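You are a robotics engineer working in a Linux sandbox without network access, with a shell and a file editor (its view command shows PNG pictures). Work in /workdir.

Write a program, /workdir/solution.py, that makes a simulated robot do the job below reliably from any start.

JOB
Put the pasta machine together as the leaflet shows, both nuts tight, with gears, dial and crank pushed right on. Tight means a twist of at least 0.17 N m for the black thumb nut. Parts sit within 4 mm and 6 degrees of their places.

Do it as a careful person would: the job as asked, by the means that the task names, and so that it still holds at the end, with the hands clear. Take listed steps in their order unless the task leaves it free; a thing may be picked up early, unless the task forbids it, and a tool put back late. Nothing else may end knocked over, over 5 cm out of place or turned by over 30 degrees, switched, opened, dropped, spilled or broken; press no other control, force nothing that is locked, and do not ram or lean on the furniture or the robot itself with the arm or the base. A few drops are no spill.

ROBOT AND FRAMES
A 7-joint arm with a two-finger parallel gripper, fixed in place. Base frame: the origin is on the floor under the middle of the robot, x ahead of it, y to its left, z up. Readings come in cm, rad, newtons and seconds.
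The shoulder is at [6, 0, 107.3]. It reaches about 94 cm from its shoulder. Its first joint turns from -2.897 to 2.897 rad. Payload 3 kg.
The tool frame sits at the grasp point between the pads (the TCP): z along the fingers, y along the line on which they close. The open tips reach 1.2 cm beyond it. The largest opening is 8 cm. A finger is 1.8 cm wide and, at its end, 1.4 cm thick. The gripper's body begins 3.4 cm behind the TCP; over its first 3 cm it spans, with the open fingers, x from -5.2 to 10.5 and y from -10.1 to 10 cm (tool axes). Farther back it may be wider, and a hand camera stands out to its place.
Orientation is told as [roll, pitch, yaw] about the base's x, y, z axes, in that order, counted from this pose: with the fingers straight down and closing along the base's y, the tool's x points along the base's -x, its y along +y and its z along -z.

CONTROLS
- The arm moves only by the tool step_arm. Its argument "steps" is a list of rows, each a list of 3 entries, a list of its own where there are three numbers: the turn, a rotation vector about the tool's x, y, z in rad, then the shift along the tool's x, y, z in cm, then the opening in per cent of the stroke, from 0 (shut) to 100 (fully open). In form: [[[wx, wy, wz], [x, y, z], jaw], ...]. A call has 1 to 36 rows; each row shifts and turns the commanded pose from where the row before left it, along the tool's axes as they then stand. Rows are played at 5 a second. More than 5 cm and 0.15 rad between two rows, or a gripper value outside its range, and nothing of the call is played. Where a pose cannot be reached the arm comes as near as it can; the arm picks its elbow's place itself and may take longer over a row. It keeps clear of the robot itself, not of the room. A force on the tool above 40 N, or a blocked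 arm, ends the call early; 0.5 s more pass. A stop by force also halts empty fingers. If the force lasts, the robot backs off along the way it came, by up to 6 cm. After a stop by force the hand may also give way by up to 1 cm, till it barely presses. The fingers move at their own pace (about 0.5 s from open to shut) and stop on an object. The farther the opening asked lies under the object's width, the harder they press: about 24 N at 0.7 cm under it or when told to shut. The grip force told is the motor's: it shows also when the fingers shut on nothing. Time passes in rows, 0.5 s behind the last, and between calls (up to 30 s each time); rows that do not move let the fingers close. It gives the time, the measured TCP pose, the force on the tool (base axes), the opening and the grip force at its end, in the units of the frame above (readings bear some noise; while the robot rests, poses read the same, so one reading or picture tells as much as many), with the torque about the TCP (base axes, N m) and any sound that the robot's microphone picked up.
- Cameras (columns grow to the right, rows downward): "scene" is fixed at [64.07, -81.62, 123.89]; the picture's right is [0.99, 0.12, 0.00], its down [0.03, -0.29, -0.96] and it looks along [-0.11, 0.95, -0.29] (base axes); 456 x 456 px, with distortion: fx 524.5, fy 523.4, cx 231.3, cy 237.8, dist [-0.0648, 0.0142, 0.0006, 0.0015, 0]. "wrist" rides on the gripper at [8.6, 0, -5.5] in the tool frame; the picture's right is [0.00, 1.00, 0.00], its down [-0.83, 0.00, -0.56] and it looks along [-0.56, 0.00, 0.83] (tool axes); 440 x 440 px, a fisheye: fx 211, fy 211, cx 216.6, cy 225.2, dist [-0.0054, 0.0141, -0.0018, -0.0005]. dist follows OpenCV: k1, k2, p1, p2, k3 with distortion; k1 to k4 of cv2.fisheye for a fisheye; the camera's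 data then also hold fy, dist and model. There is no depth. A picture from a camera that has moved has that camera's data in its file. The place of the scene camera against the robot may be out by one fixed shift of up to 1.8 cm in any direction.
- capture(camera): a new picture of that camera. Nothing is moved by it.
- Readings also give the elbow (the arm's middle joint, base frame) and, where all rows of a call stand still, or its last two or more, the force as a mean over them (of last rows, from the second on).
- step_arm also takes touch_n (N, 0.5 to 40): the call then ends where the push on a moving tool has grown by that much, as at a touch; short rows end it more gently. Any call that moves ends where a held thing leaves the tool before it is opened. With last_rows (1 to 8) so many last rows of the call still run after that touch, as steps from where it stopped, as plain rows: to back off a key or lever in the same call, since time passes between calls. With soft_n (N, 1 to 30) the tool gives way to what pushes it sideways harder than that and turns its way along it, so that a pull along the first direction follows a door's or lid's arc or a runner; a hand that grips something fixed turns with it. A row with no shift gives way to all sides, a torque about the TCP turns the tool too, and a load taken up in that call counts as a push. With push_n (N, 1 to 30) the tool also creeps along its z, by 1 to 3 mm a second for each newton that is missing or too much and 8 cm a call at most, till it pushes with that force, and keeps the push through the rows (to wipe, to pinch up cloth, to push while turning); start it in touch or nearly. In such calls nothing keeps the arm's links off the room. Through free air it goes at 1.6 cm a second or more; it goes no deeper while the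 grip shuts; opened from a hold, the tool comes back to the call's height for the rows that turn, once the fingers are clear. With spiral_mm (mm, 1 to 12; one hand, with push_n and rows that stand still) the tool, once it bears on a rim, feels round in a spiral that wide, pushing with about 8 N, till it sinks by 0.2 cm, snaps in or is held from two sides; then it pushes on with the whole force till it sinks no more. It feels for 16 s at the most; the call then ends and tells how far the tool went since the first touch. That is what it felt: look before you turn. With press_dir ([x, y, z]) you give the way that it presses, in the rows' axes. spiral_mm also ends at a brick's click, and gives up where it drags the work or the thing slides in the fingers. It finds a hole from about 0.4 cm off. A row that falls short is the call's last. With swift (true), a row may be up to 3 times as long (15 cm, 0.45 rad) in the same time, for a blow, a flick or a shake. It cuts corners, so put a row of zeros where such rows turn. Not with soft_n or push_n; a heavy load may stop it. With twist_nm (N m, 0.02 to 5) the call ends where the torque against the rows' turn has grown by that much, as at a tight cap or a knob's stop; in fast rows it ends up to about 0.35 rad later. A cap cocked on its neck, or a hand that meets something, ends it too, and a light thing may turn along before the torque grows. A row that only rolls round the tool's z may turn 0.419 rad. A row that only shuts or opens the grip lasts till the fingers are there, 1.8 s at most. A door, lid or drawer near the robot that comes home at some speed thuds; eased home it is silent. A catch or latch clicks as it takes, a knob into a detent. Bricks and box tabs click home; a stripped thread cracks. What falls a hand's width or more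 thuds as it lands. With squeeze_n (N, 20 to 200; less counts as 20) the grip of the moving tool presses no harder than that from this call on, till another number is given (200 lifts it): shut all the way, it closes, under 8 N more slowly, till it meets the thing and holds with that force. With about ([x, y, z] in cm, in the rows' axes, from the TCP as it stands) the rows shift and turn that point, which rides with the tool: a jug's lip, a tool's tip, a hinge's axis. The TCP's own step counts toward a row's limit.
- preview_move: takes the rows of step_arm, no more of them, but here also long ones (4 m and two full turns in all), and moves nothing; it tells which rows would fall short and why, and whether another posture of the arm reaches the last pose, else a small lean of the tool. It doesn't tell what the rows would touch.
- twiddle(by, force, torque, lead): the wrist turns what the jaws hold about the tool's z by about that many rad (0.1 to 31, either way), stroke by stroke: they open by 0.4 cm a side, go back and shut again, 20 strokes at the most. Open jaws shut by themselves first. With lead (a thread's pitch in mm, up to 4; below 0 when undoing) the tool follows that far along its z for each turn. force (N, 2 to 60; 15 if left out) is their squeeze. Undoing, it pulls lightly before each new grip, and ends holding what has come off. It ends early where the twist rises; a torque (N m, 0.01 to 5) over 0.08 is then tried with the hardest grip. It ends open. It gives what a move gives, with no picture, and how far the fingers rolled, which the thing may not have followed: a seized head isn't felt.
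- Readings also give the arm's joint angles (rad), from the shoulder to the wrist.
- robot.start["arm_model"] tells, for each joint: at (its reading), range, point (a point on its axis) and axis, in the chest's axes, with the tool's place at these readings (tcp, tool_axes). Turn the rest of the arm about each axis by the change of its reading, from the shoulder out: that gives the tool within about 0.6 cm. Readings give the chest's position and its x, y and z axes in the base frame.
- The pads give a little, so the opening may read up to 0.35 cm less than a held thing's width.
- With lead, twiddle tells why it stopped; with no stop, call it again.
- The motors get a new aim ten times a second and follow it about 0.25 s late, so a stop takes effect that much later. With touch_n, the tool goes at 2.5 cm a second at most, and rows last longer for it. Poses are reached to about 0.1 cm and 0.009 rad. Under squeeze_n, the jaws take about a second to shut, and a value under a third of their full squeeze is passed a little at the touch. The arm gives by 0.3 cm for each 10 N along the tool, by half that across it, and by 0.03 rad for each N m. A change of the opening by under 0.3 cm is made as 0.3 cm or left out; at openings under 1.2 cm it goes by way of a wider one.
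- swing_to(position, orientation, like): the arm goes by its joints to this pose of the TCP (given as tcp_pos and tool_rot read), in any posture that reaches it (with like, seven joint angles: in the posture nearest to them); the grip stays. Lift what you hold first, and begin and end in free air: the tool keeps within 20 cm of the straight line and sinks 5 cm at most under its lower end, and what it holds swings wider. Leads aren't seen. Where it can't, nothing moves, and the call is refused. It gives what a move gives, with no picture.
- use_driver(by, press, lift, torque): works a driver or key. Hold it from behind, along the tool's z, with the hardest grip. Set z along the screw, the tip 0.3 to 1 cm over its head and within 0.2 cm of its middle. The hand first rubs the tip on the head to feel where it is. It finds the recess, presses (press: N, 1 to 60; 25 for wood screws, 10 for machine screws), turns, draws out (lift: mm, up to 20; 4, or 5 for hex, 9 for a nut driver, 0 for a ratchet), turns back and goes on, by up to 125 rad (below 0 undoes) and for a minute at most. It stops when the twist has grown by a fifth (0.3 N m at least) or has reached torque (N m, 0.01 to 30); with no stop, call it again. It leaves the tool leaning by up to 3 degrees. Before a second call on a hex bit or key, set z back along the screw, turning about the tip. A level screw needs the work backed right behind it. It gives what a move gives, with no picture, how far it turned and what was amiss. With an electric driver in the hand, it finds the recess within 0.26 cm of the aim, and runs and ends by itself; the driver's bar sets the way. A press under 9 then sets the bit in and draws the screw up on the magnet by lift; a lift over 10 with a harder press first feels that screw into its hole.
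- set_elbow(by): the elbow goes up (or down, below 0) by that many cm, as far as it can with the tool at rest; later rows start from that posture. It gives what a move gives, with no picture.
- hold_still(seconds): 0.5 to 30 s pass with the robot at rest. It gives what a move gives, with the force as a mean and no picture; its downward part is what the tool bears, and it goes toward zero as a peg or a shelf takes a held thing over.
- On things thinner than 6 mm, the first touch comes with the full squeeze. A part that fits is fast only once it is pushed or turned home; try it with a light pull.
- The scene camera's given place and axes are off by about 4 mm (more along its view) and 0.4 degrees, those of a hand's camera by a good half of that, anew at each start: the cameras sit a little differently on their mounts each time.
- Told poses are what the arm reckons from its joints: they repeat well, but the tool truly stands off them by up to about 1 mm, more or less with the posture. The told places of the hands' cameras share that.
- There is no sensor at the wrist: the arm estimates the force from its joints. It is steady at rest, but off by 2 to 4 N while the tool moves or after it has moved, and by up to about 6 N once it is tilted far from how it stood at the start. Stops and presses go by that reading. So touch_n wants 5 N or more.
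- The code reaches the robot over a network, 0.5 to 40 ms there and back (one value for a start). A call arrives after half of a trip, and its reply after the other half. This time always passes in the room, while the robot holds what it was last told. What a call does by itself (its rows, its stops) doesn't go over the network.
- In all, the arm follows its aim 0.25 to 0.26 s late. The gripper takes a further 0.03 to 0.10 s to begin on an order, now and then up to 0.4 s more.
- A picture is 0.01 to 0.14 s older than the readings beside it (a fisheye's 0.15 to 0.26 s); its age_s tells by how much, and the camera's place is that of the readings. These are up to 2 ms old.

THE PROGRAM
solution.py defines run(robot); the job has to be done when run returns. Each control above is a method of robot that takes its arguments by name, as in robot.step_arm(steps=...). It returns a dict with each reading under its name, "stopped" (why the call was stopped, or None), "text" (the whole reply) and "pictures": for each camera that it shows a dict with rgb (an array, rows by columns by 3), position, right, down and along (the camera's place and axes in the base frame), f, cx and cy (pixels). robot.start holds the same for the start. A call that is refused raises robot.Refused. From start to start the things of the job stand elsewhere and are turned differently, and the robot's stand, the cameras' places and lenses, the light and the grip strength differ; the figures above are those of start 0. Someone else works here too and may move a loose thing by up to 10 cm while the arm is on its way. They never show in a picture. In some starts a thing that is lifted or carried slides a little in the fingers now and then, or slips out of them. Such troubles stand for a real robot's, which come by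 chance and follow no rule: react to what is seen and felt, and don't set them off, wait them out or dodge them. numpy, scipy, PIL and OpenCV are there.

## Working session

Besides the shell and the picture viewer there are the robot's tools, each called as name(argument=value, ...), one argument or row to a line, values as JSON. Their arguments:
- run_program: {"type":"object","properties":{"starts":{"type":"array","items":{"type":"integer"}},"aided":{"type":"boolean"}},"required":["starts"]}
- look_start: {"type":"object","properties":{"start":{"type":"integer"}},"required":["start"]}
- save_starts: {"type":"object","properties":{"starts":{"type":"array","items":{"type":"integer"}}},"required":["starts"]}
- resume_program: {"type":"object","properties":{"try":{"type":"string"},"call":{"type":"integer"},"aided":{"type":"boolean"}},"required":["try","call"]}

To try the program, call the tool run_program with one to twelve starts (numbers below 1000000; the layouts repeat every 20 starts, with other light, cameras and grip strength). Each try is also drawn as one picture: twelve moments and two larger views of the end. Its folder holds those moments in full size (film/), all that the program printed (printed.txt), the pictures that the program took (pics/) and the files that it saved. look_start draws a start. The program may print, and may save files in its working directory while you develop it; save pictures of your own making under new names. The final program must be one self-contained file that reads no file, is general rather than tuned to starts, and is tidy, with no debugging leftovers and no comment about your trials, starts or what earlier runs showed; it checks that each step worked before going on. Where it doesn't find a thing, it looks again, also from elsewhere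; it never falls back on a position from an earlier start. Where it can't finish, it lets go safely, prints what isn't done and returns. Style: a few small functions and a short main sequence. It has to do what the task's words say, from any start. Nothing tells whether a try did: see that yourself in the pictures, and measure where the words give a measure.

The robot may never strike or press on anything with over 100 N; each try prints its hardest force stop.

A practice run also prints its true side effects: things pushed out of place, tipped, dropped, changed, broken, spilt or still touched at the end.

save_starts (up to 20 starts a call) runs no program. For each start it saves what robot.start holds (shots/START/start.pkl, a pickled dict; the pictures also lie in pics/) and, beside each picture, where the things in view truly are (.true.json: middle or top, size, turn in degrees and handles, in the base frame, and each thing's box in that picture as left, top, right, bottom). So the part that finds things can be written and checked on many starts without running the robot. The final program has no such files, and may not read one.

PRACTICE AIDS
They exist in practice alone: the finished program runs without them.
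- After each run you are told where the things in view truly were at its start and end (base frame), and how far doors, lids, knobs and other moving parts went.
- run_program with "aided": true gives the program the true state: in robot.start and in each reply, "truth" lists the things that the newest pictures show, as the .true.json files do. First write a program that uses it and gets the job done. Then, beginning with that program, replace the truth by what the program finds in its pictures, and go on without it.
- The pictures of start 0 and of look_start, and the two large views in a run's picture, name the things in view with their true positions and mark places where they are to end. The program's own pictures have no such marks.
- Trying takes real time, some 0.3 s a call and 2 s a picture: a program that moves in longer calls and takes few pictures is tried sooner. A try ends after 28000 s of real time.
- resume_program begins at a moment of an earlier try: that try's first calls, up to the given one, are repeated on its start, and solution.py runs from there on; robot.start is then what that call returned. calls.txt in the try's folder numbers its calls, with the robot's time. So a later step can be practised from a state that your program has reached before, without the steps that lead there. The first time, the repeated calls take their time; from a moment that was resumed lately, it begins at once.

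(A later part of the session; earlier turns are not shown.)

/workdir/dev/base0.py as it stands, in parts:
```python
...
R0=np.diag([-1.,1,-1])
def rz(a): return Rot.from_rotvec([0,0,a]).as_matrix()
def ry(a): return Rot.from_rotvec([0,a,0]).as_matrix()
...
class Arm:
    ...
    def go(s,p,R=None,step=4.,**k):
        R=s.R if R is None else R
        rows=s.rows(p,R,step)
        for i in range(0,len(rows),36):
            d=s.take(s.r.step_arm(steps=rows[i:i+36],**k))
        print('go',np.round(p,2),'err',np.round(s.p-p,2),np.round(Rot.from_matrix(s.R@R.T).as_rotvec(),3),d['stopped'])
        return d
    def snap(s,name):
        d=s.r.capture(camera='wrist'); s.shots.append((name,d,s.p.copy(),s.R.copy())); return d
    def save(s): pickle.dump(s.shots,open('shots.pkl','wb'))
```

run_program(
  starts=[14],
  aided=true,
)

```text
start 14: the program ran to its end; ended at 6 s after 8 calls; force stops 0; side effects: none; picture: runs/003_start14/film.png
truly, at the start (base frame, cm): pasta machine frame middle [44.0, -0.6, 80.6], turned -101.0 degrees; lower bearing middle [31.5, 27.5, 76.4], turned 86.0 degrees; upper bearing middle [48.5, 25.7, 76.5], turned -90.0 degrees; roller wiper middle [54.7, 26.7, 76.4], turned -91.0 degrees; pasta roller middle [56.6, -37.1, 76.9], turned 177.0 degrees; brass gear middle [39.8, -28.2, 76.9], turned 82.0 degrees; lower bearing middle [31.6, 17.6, 76.5], turned 132.0 degrees; upper bearing middle [46.6, 19.3, 76.5], turned -91.0 degrees; roller wiper middle [59.7, 26.6, 76.4], turned -91.0 degrees; pasta roller middle [62.6, -37.7, 76.9], turned 177.0 degrees; brass gear middle [39.3, -34.2, 76.9], turned 81.0 degrees; thickness dial middle [35.8, 32.3, 77.2], turned 84.0 degrees; pasta crank middle [45.2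, 34.2, 76.9], turned 179.0 degrees; roller cover middle [48.3, -34.4, 76.4], turned -95.0 degrees; feed hopper middle [66.3, -13.0, 77.2], turned 88.0 degrees; flour catcher middle [63.5, 5.5, 76.6], turned -90.0 degrees
truly, at the end (base frame, cm): pasta machine frame middle [44.0, -0.6, 80.6], turned -101.0 degrees; lower bearing middle [31.5, 27.5, 76.4], turned 86.0 degrees; upper bearing middle [48.5, 25.7, 76.5], turned -90.0 degrees; roller wiper middle [54.7, 26.7, 76.4], turned -91.0 degrees; pasta roller middle [56.6, -37.1, 76.9], turned 177.0 degrees; brass gear middle [39.8, -28.2, 76.9], turned 82.0 degrees; lower bearing middle [31.6, 17.6, 76.5], turned 132.0 degrees; upper bearing middle [46.6, 19.3, 76.5], turned -91.0 degrees; roller wiper middle [59.7, 26.6, 76.4], turned -91.0 degrees; pasta roller middle [62.6, -37.7, 76.9], turned 177.0 degrees; brass gear middle [39.3, -34.2, 76.9], turned 81.0 degrees; thickness dial middle [35.8, 32.3, 77.2], turned 84.0 degrees; pasta crank middle [45.2, 34.2, 76.9], turned 179.0 degrees; roller cover middle [48.3, -34.4, 76.4], turned -95.0 degrees; feed hopper middle [66.3, -13.0, 77.2], turned 88.0 degrees; flour catcher middle [63.5, 5.5, 76.6], turned -90.0 degrees
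centre': [39.8, -28.2, 76.9], 'size': [2.6, 2.6, 2.2], 'yaw': 82.0, 'tilt': 90, 'foot_top_z': [75.6, 78.2]}, {'name': 'lower bearing', 'centre': [31.6, 17.6, 76.5], 'size': [1.7, 7.2, 2.5], 'yaw': 132.0, 'tilt': 14, 'foot_top_z': [74.5, 78.4]}, {'name': 'upper bearing', 'centre': [46.6, 19.3, 76.5], 'size': [1.7, 7.2, 2.5], 'yaw': -91.0, 'tilt': 0, 'foot_top_z': [75.3, 77.8]}, {'name': 'roller wiper', 'centre': [59.7, 26.6, 76.4], 'size': [14.4, 0.4, 2.2], 'yaw': -91.0, 'tilt': 0, 'foot_top_z': [75.3, 77.5]}, {'name': 'pasta roller', 'centre': [62.6, -37.7, 76.9], 'size': [2.5, 2.5, 22.0], 'yaw': 177.0, 'tilt': 90, 'foot_top_z': [75.7, 78.2]}, {'name': 'brass gear', 'centre': [39.3, -34.2, 76.9], 'size': [2.6, 2.6, 2.2], 'yaw': 81.0, 'tilt': 90, 'foot_top_z': [75.6, 78.2]}, {'name': 'thickness dial', 'centre': [35.8, 32.3, 77.2], 'size': [3.2, 3.2, 2.8], 'yaw': 84.0, 'tilt': 90, 'foot_top_z': [75.6, 78.8]}, {'name': 'pasta crank', 'centre': [45.2, 34.2, 76.9], 'size': [6.4, 1.6, 7.8], 'yaw': 179.0, 'tilt': 90, 'foot_top_z': [76.1, 77.7]}, {'name': 'roller cover', 'centre': [48.3, -34.4, 76.4], 'size': [17.6, 10.2, 0.6], 'yaw': -95.0, 'tilt': 0, 'foot_top_z': [76.1, 76.7]}, {'name': 'feed hopper', 'centre': [66.3, -13.0, 77.2], 'size': [11.0, 4.8, 3.8], 'yaw': 88.0, 'tilt': 0, 'foot_top_z': [75.3, 79.1]}, {'name': 'flour catcher', 'centre': [63.5, 5.5, 76.6], 'size': [12.8, 10.6, 2.6], 'yaw': -90.0, 'tilt': 0, 'foot_top_z': [75.3, 77.9]}]
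go [ 55.5  -2.5 101.6] err [0.03 0.03 0.02] [ 0.     0.    -0.002] None
clock: 1.7
tcp_pos: [55.53, -2.47, 101.62]
tool_rot: [0.0, 0.0, -0.002]
contact_force: [-1.2, -1.2, -0.4]
wrist_torque: [0.15, -0.14, -0.04]
width: 7.99
grasp_force: 0.0
joint angles: [0.298, -0.093, -0.344, 2.323, -0.04, 0.906, -0.019]
elbow: [11.4, -1.2, 139.5]
joints allow a turn about the tool's z of: [2.094, -3.665]
chest position: [0.01, -0.01, 107.3]
chest axes: [[1.0, 0.0001, 0.0], [-0.0001, 1.0, 0.0], [0.0, 0.0, 1.0]] dict_keys(['stopped', 'text', 'clock', 'tcp_pos', 'tool_rot', 'contact_force', 'wrist_torque', 'width', 'grasp_force', 'joint angles', 'elbow', "joints allow a turn about the tool's z of", 'chest position', 'chest axes', 'truth', 'pictures'])
taken dict_keys(['stopped', 'text', 'taken', 'truth', 'pictures'])
go [ 61.5  -2.5 101.6] err [-0.06 -0.07  0.03] [ 0.    -0.004  0.   ] None
go [ 61.5   9.5 101.6] err [-0.02  0.11 -0.07] [-0.002  0.008  0.002] None
go [ 61.5 -14.5 101.6] err [-0.02 -0.08  0.1 ] [ 0.006 -0.008  0.   ] None
```

```bash
cd /workdir; ls -R runs/003_start14; cat runs/003_start14/calls.txt; cat > dev/mont.py <<'EOF'
import pickle,sys,cv2,numpy as np
# usage: mont.py shots.pkl out scale cols idx...
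S=pickle.load(open(sys.argv[1],'rb')); sc=float(sys.argv[3]); cols=int(sys.argv[4])
idx=[int(i) for i in sys.argv[5:]] or range(len(S))
ims=[]
for i in idx:
    n,d=S[i][:2]
    p=list(d['pictures'].values())[-1]
    im=cv2.resize(p['rgb'][:440,:440],None,fx=sc,fy=sc,interpolation=cv2.INTER_CUBIC); cv2.putText(im,f'{i}:{n}',(5,20),0,.6,(0,255,0),2); ims.append(im)
while len(ims)%cols: ims.append(ims[0]*0)
cv2.imwrite(sys.argv[2],np.vstack([np.hstack(ims[j:j+cols]) for j in range(0,len(ims),cols)])[...,::-1])
EOF
python3 dev/mont.py runs/003_start14/shots.pkl v/a.png 1.5 2
```

```text
runs/003_start14:
calls.txt
film
film.png
pics
printed.txt
shots.pkl
solution.py

runs/003_start14/film:
00_0s.png
01_0s.png
02_0s.png
03_6s.png
04_6s.png
05_6s.png
06_6s.png
07_6s.png
08_6s.png
09_6s.png
10_6s.png
11_6s.png

runs/003_start14/pics:
000_scene.json
000_scene.png
000_wrist.json
000_wrist.png
002_wrist.json
002_wrist.png
004_wrist.json
004_wrist.png
006_wrist.json
006_wrist.png
009_wrist.json
009_wrist.png
1 1.7 s step_arm
2 1.7 s capture
3 3.0 s step_arm
4 3.0 s capture
5 4.4 s step_arm
6 4.4 s capture
7 6.3 s step_arm
8 6.3 s capture
```

View /workdir/v/a.png

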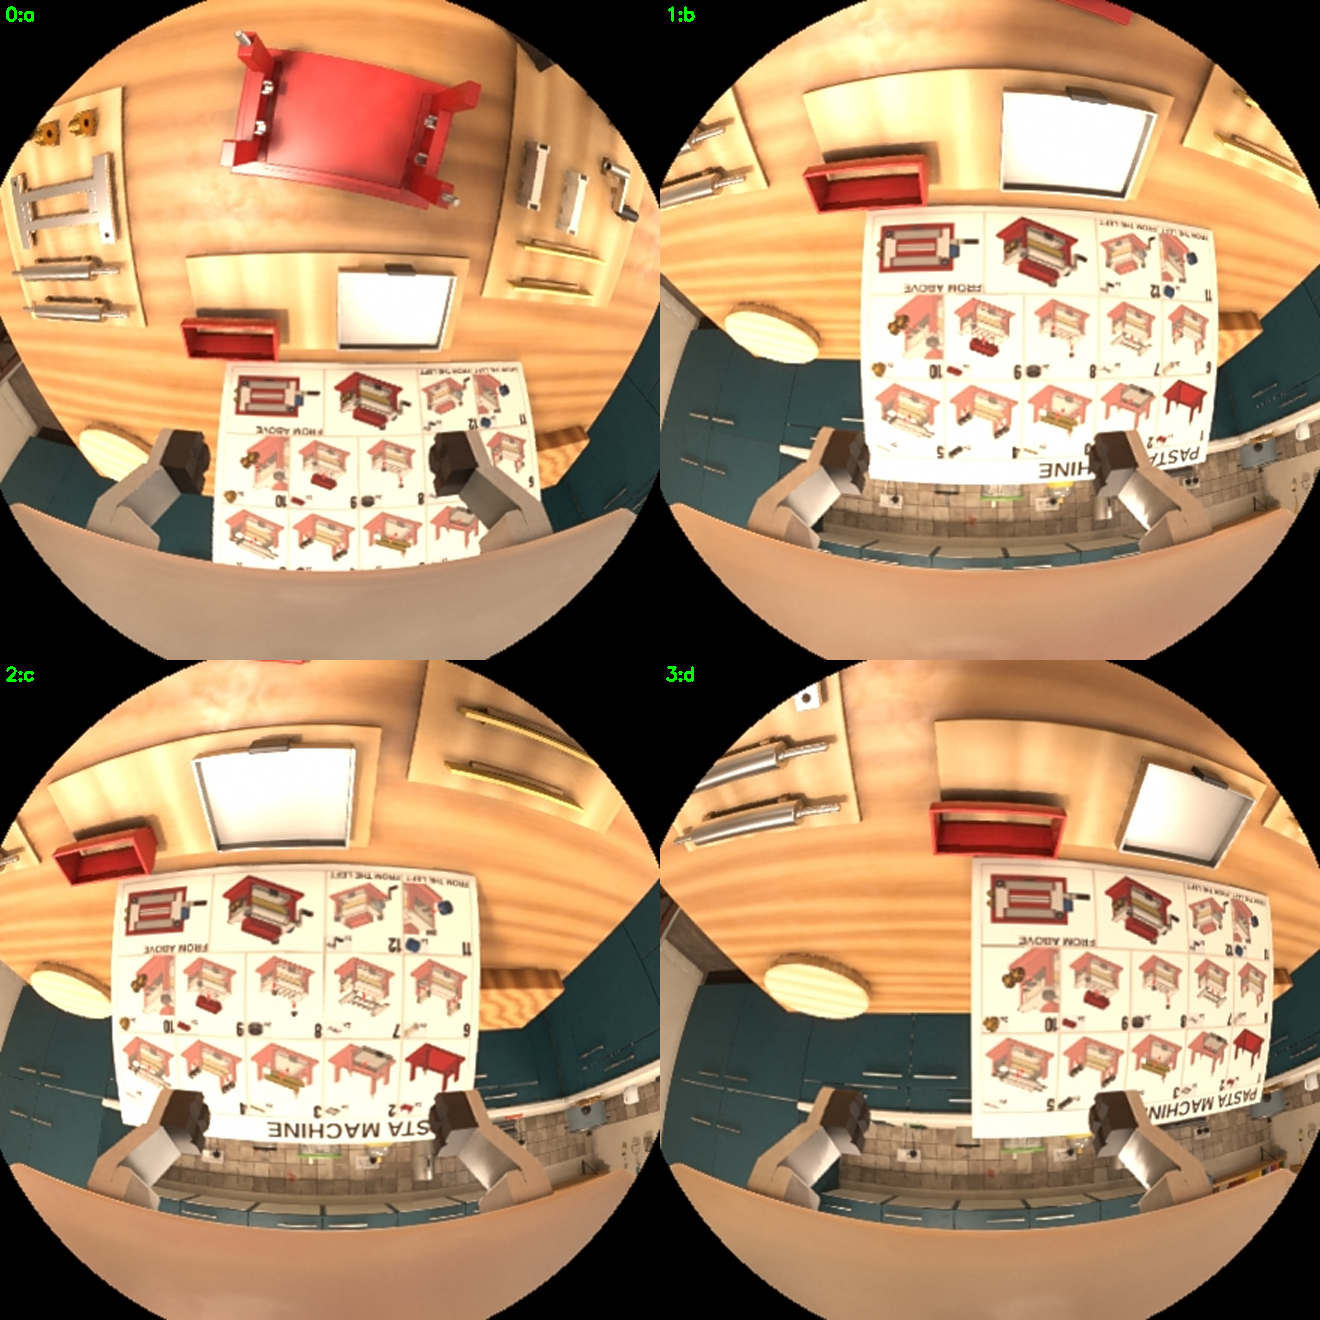

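```bash
cd /workdir; cat > dev/cam.py <<'EOF'
import numpy as np, cv2, pickle
class Cam:
    def __init__(s,p):
        s.rgb=p['rgb']; s.pos=np.array(p['position'],float); s.A=np.array([p['right'],p['down'],p['along']],float)
        s.f=np.array([p['f'],p.get('fy',p['f'])]); s.c=np.array([p['cx'],p['cy']]); s.k=np.array(p['dist']); s.fish=p['model']=='fisheye'
    def proj(s,P):
        q=(np.asarray(P,float)-s.pos)@s.A.T
        r=np.hypot(q[...,0],q[...,1])+1e-12
        if s.fish:
            t=np.arctan2(r,q[...,2]); t2=t*t; k=s.k
            td=t*(1+t2*(k[0]+t2*(k[1]+t2*(k[2]+t2*k[3]))))
            return q[...,:2]*(td/r)[...,None]*s.f+s.c
        x=q[...,0]/q[...,2]; y=q[...,1]/q[...,2]; r2=x*x+y*y; k1,k2,p1,p2,k3=s.k
        g=1+r2*(k1+r2*(k2+r2*k3))
        return np.stack([x*g+2*p1*x*y+p2*(r2+2*x*x),y*g+p1*(r2+2*y*y)+2*p2*x*y],-1)*s.f+s.c
    def ray(s,uv):
        m=(np.asarray(uv,float)-s.c)/s.f
        if s.fish:
            td=np.linalg.norm(m,axis=-1)+1e-12; t=td.copy(); k=s.k
            for _ in range(8):
                t2=t*t; t=td/(1+t2*(k[0]+t2*(k[1]+t2*(k[2]+t2*k[3]))))
            q=np.concatenate([m*(np.sin(t)/td)[...,None],np.cos(t)[...,None]],-1)
        else:
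            K=np.eye(3); u=cv2.undistortPoints(m.reshape(-1,1,2),K,s.k).reshape(m.shape)
            q=np.concatenate([u,np.ones(u.shape[:-1]+(1,))],-1); q/=np.linalg.norm(q,axis=-1,keepdims=True)
        return q@s.A
    def onz(s,uv,z):
        r=s.ray(uv); return s.pos+r*((z-s.pos[2])/r[...,2])[...,None]
    def ortho(s,o,u,v,w,h,res):
        a=np.arange(int(w/res))*res; b=np.arange(int(h/res))*res
        P=np.asarray(o)+a[None,:,None]*np.asarray(u)+b[:,None,None]*np.asarray(v)
        m=s.proj(P).astype(np.float32)
        return cv2.remap(s.rgb,m[...,0],m[...,1],cv2.INTER_CUBIC)
def tri(cams,uvs):
    A=np.zeros((3,3));b=np.zeros(3)
    for c,uv in zip(cams,uvs):
        r=c.ray(np.array(uv,float)); M=np.eye(3)-np.outer(r,r); A+=M; b+=M@c.pos
    return np.linalg.solve(A,b)
def load(f):
    S=pickle.load(open(f,'rb'))
    return [Cam(s[1]['pictures']['wrist']) for s in S],S
EOF
cd dev; python3 -c "
from cam import *
C,S=load('../runs/003_start14/shots.pkl')
for pts in ([(866-660,208),(117,869-660),(975-660,858-660)],[(1213-660,229),(478,875-660),(1262-660,893-660)],[(871-660,480),(124,1123-660),(973-660,1138-660)]):
    print(tri(C[1:],np.array(pts)/1.5))
"
```

```text
[ 71.95585579 -15.40395907  75.34776177]
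[75.02774926 29.13406525 72.69253693]
[ 87.77884144 -15.81958231 101.77006622]
```

```bash
cd /workdir; cat dev/base0.py > solution.py; cat >> solution.py <<'EOF'
def campose(a,c,R):
    return np.array(c)-R@[8.6,0,-5.5]
def run(robot):
    a=Arm(robot)
    R=ry(-.42)@R0
    o=np.array([71.96,-15.4,75.3]); up=np.array([15.8,0,26.4])/30.8; n=np.array([-up[2],0,up[0]])
    a.go([58,-10,102],R)
    for row,h in enumerate([23.5,14.5,7]):
        cols=[4.2,12.6,21,29.4,37.8]
        for y in (cols if row%2==0 else cols[::-1]):
            a.go(campose(a,o+up*h+[0,y,0]+n*12.5,R),R); robot.hold_still(seconds=.5); a.snap(f'{row}')
    a.go(a.p+[-10,0,12])
    # frame close-ups
    f=np.array([44.0,-0.6,80.6]); fy=np.radians(-101)
    for k,(yaw,dx) in enumerate([(np.pi/2,-7),(np.pi/2,7),(0,7),(np.pi,-7),(0,-4),(np.pi,4)]):
        R=rz(fy+yaw)@R0
        a.go(f+rz(fy)@[dx,0,14],R); a.go(f+rz(fy)@[dx,0,8.5],R); robot.hold_still(seconds=.5); a.snap('frame'); a.go(f+rz(fy)@[dx,0,14],R)
    a.save()
EOF
```

```text
(no output)
```

run_program(
  starts=[14],
)

```text
start 14: the program ran to its end; ended at 72 s after 77 calls; force stops 0; side effects: none; picture: runs/004_start14/film.png
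truly, at the start (base frame, cm): pasta machine frame middle [44.0, -0.6, 80.6], turned -101.0 degrees; lower bearing middle [31.5, 27.5, 76.4], turned 86.0 degrees; upper bearing middle [48.5, 25.7, 76.5], turned -90.0 degrees; roller wiper middle [54.7, 26.7, 76.4], turned -91.0 degrees; pasta roller middle [56.6, -37.1, 76.9], turned 177.0 degrees; brass gear middle [39.8, -28.2, 76.9], turned 82.0 degrees; lower bearing middle [31.6, 17.6, 76.5], turned 132.0 degrees; upper bearing middle [46.6, 19.3, 76.5], turned -91.0 degrees; roller wiper middle [59.7, 26.6, 76.4], turned -91.0 degrees; pasta roller middle [62.6, -37.7, 76.9], turned 177.0 degrees; brass gear middle [39.3, -34.2, 76.9], turned 81.0 degrees; thickness dial middle [35.8, 32.3, 77.2], turned 84.0 degrees; pasta crank middle [45.2, 34.2, 76.9], turned 179.0 degrees; roller cover middle [48.3, -34.4, 76.4], turned -95.0 degrees; feed hopper middle [66.3, -13.0, 77.2], turned 88.0 degrees; flour catcher middle [63.5, 5.5, 76.6], turned -90.0 degrees
truly, at the end (base frame, cm): pasta machine frame middle [44.0, -0.6, 80.6], turned -101.0 degrees; lower bearing middle [31.5, 27.5, 76.4], turned 86.0 degrees; upper bearing middle [48.5, 25.7, 76.5], turned -90.0 degrees; roller wiper middle [54.7, 26.7, 76.4], turned -91.0 degrees; pasta roller middle [56.6, -37.1, 76.9], turned 177.0 degrees; brass gear middle [39.8, -28.2, 76.9], turned 82.0 degrees; lower bearing middle [31.6, 17.6, 76.5], turned 132.0 degrees; upper bearing middle [46.6, 19.3, 76.5], turned -91.0 degrees; roller wiper middle [59.7, 26.6, 76.4], turned -91.0 degrees; pasta roller middle [62.6, -37.7, 76.9], turned 177.0 degrees; brass gear middle [39.3, -34.2, 76.9], turned 81.0 degrees; thickness dial middle [35.8, 32.3, 77.2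], turned 84.0 degrees; pasta crank middle [45.2, 34.2, 76.9], turned 179.0 degrees; roller cover middle [48.3, -34.4, 76.4], turned -95.0 degrees; feed hopper middle [66.3, -13.0, 77.2], turned 88.0 degrees; flour catcher middle [63.5, 5.5, 76.6], turned -90.0 degrees
4   -2.8  100.34] err [-0.01  0.08 -0.15] [-0.002  0.005  0.001] None
go [ 83.4    5.6  100.34] err [-0.01 -0.06  0.03] [ 0.003 -0.002 -0.001] None
go [ 83.4   14.   100.34] err [-0.05 -0.16 -0.01] [-0.    -0.004 -0.004] None
go [ 83.4   22.4  100.34] err [-0.02  0.17 -0.01] [-0.003  0.005 -0.001] None
go [78.78 22.4  92.63] err [0.02 0.   0.05] [ 0.003 -0.004  0.006] None
go [78.78 14.   92.63] err [-0.06  0.01 -0.02] [ 0.004 -0.002  0.004] None
go [78.78  5.6  92.63] err [-0.02  0.01  0.05] [-0.005  0.005  0.002] None
go [78.78 -2.8  92.63] err [-0.04  0.02  0.01] [-0.001 -0.002 -0.007] None
go [ 78.78 -11.2   92.63] err [ 0.   -0.04  0.02] [-0.003 -0.003  0.001] None
go [ 74.93 -11.2   86.2 ] err [0.01 0.   0.05] [ 0.003 -0.002  0.   ] None
go [74.93 -2.8  86.2 ] err [-0.05 -0.01 -0.18] [-0.002  0.008 -0.003] None
go [74.93  5.6  86.2 ] err [0.03 0.01 0.13] [-0.002 -0.002 -0.001] None
go [74.93 14.   86.2 ] err [-0.02  0.09 -0.02] [-0.002 -0.002 -0.001] None
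go [74.93 22.4  86.2 ] err [0.01 0.   0.07] [ 0.    -0.001  0.   ] None
go [64.94 22.4  98.27] err [ 0.01 -0.14 -0.03] [0.008 0.002 0.006] None
go [45.34  6.27 94.6 ] err [-0.15  0.06  0.1 ] [-0.001 -0.003 -0.005] None
go [45.34  6.27 89.1 ] err [ 0.09 -0.    0.09] [-0.006  0.005  0.004] None
go [45.34  6.27 94.6 ] err [-0.1  -0.09 -0.02] [ 0.002 -0.    -0.007] None
go [42.66 -7.47 94.6 ] err [ 0.1   0.1  -0.06] [ 0.005 -0.001  0.005] None
go [42.66 -7.47 89.1 ] err [ 0.01 -0.04  0.03] [-0.005  0.001  0.002] None
go [42.66 -7.47 94.6 ] err [-0.04  0.01 -0.02] [ 0.002 -0.    -0.005] None
go [42.66 -7.47 94.6 ] err [-0.   -0.06  0.02] [-0.002 -0.002  0.002] None
go [42.66 -7.47 89.1 ] err [-0.02  0.02 -0.01] [-0.002 -0.002  0.006] None
go [42.66 -7.47 94.6 ] err [ 0.07 -0.06 -0.01] [ 0.005  0.002 -0.003] None
go [45.34  6.27 94.6 ] err [-1.59 -8.17 -0.08] [ 4.000e-03 -1.000e-03  1.834e+00] None
go [45.34  6.27 89.1 ] err [-1.59 -8.17  5.52] [ 4.000e-03 -1.000e-03  1.836e+00] None
go [45.34  6.27 94.6 ] err [-1.61 -8.32  0.01] [ 4.000e-03 -1.000e-03  1.836e+00] None
go [44.76  3.33 94.6 ] err [0.08 0.03 0.05] [ 0.007  0.001 -0.002] None
go [44.76  3.33 89.1 ] err [ 0.03 -0.06  0.02] [-0.001 -0.004 -0.005] None
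go [44.76  3.33 94.6 ] err [-0.05  0.04  0.02] [-0.003  0.001  0.005] None
go [43.24 -4.53 94.6 ] err [-0.03 -0.01 -0.01] [ 0.005  0.005 -0.002] None
go [43.24 -4.53 89.1 ] err [0.03 0.06 0.  ] [-0.004  0.001 -0.005] None
go [43.24 -4.53 94.6 ] err [-0.09 -0.04  0.04] [ 0.001 -0.009  0.003] None
```

```bash
cd /workdir/dev; python3 -c "
from cam import *
C,S=load('../runs/004_start14/shots.pkl')
o=np.array([71.96,-15.4,75.3]); up=np.array([15.8,0,26.4])/30.8
k=0
for row,h in enumerate([23.5,14.5,7]):
    cols=[4.2,12.6,21,29.4,37.8]
    ims={}
    for y in (cols if row%2==0 else cols[::-1]):
        hh=h-(1 if row<2 else 2.2)
        ims[y]=C[k].ortho(o+up*(hh+5.2)+[0,y+5.2,0],[0,-1,0],-up,10.4,10.4,10.4/600);k+=1
    a=[cv2.resize(ims[y],(600,600)) for y in cols[::-1]]; a.append(a[0]*0)
    cv2.imwrite(f'../v/leaf{row}.png',np.vstack([np.hstack(a[:3]),np.hstack(a[3:])])[...,::-1])
"; cd ..; python3 dev/mont.py runs/004_start14/shots.pkl v/a.png 2 2 15 16 17 19
```

```text
(no output)
```

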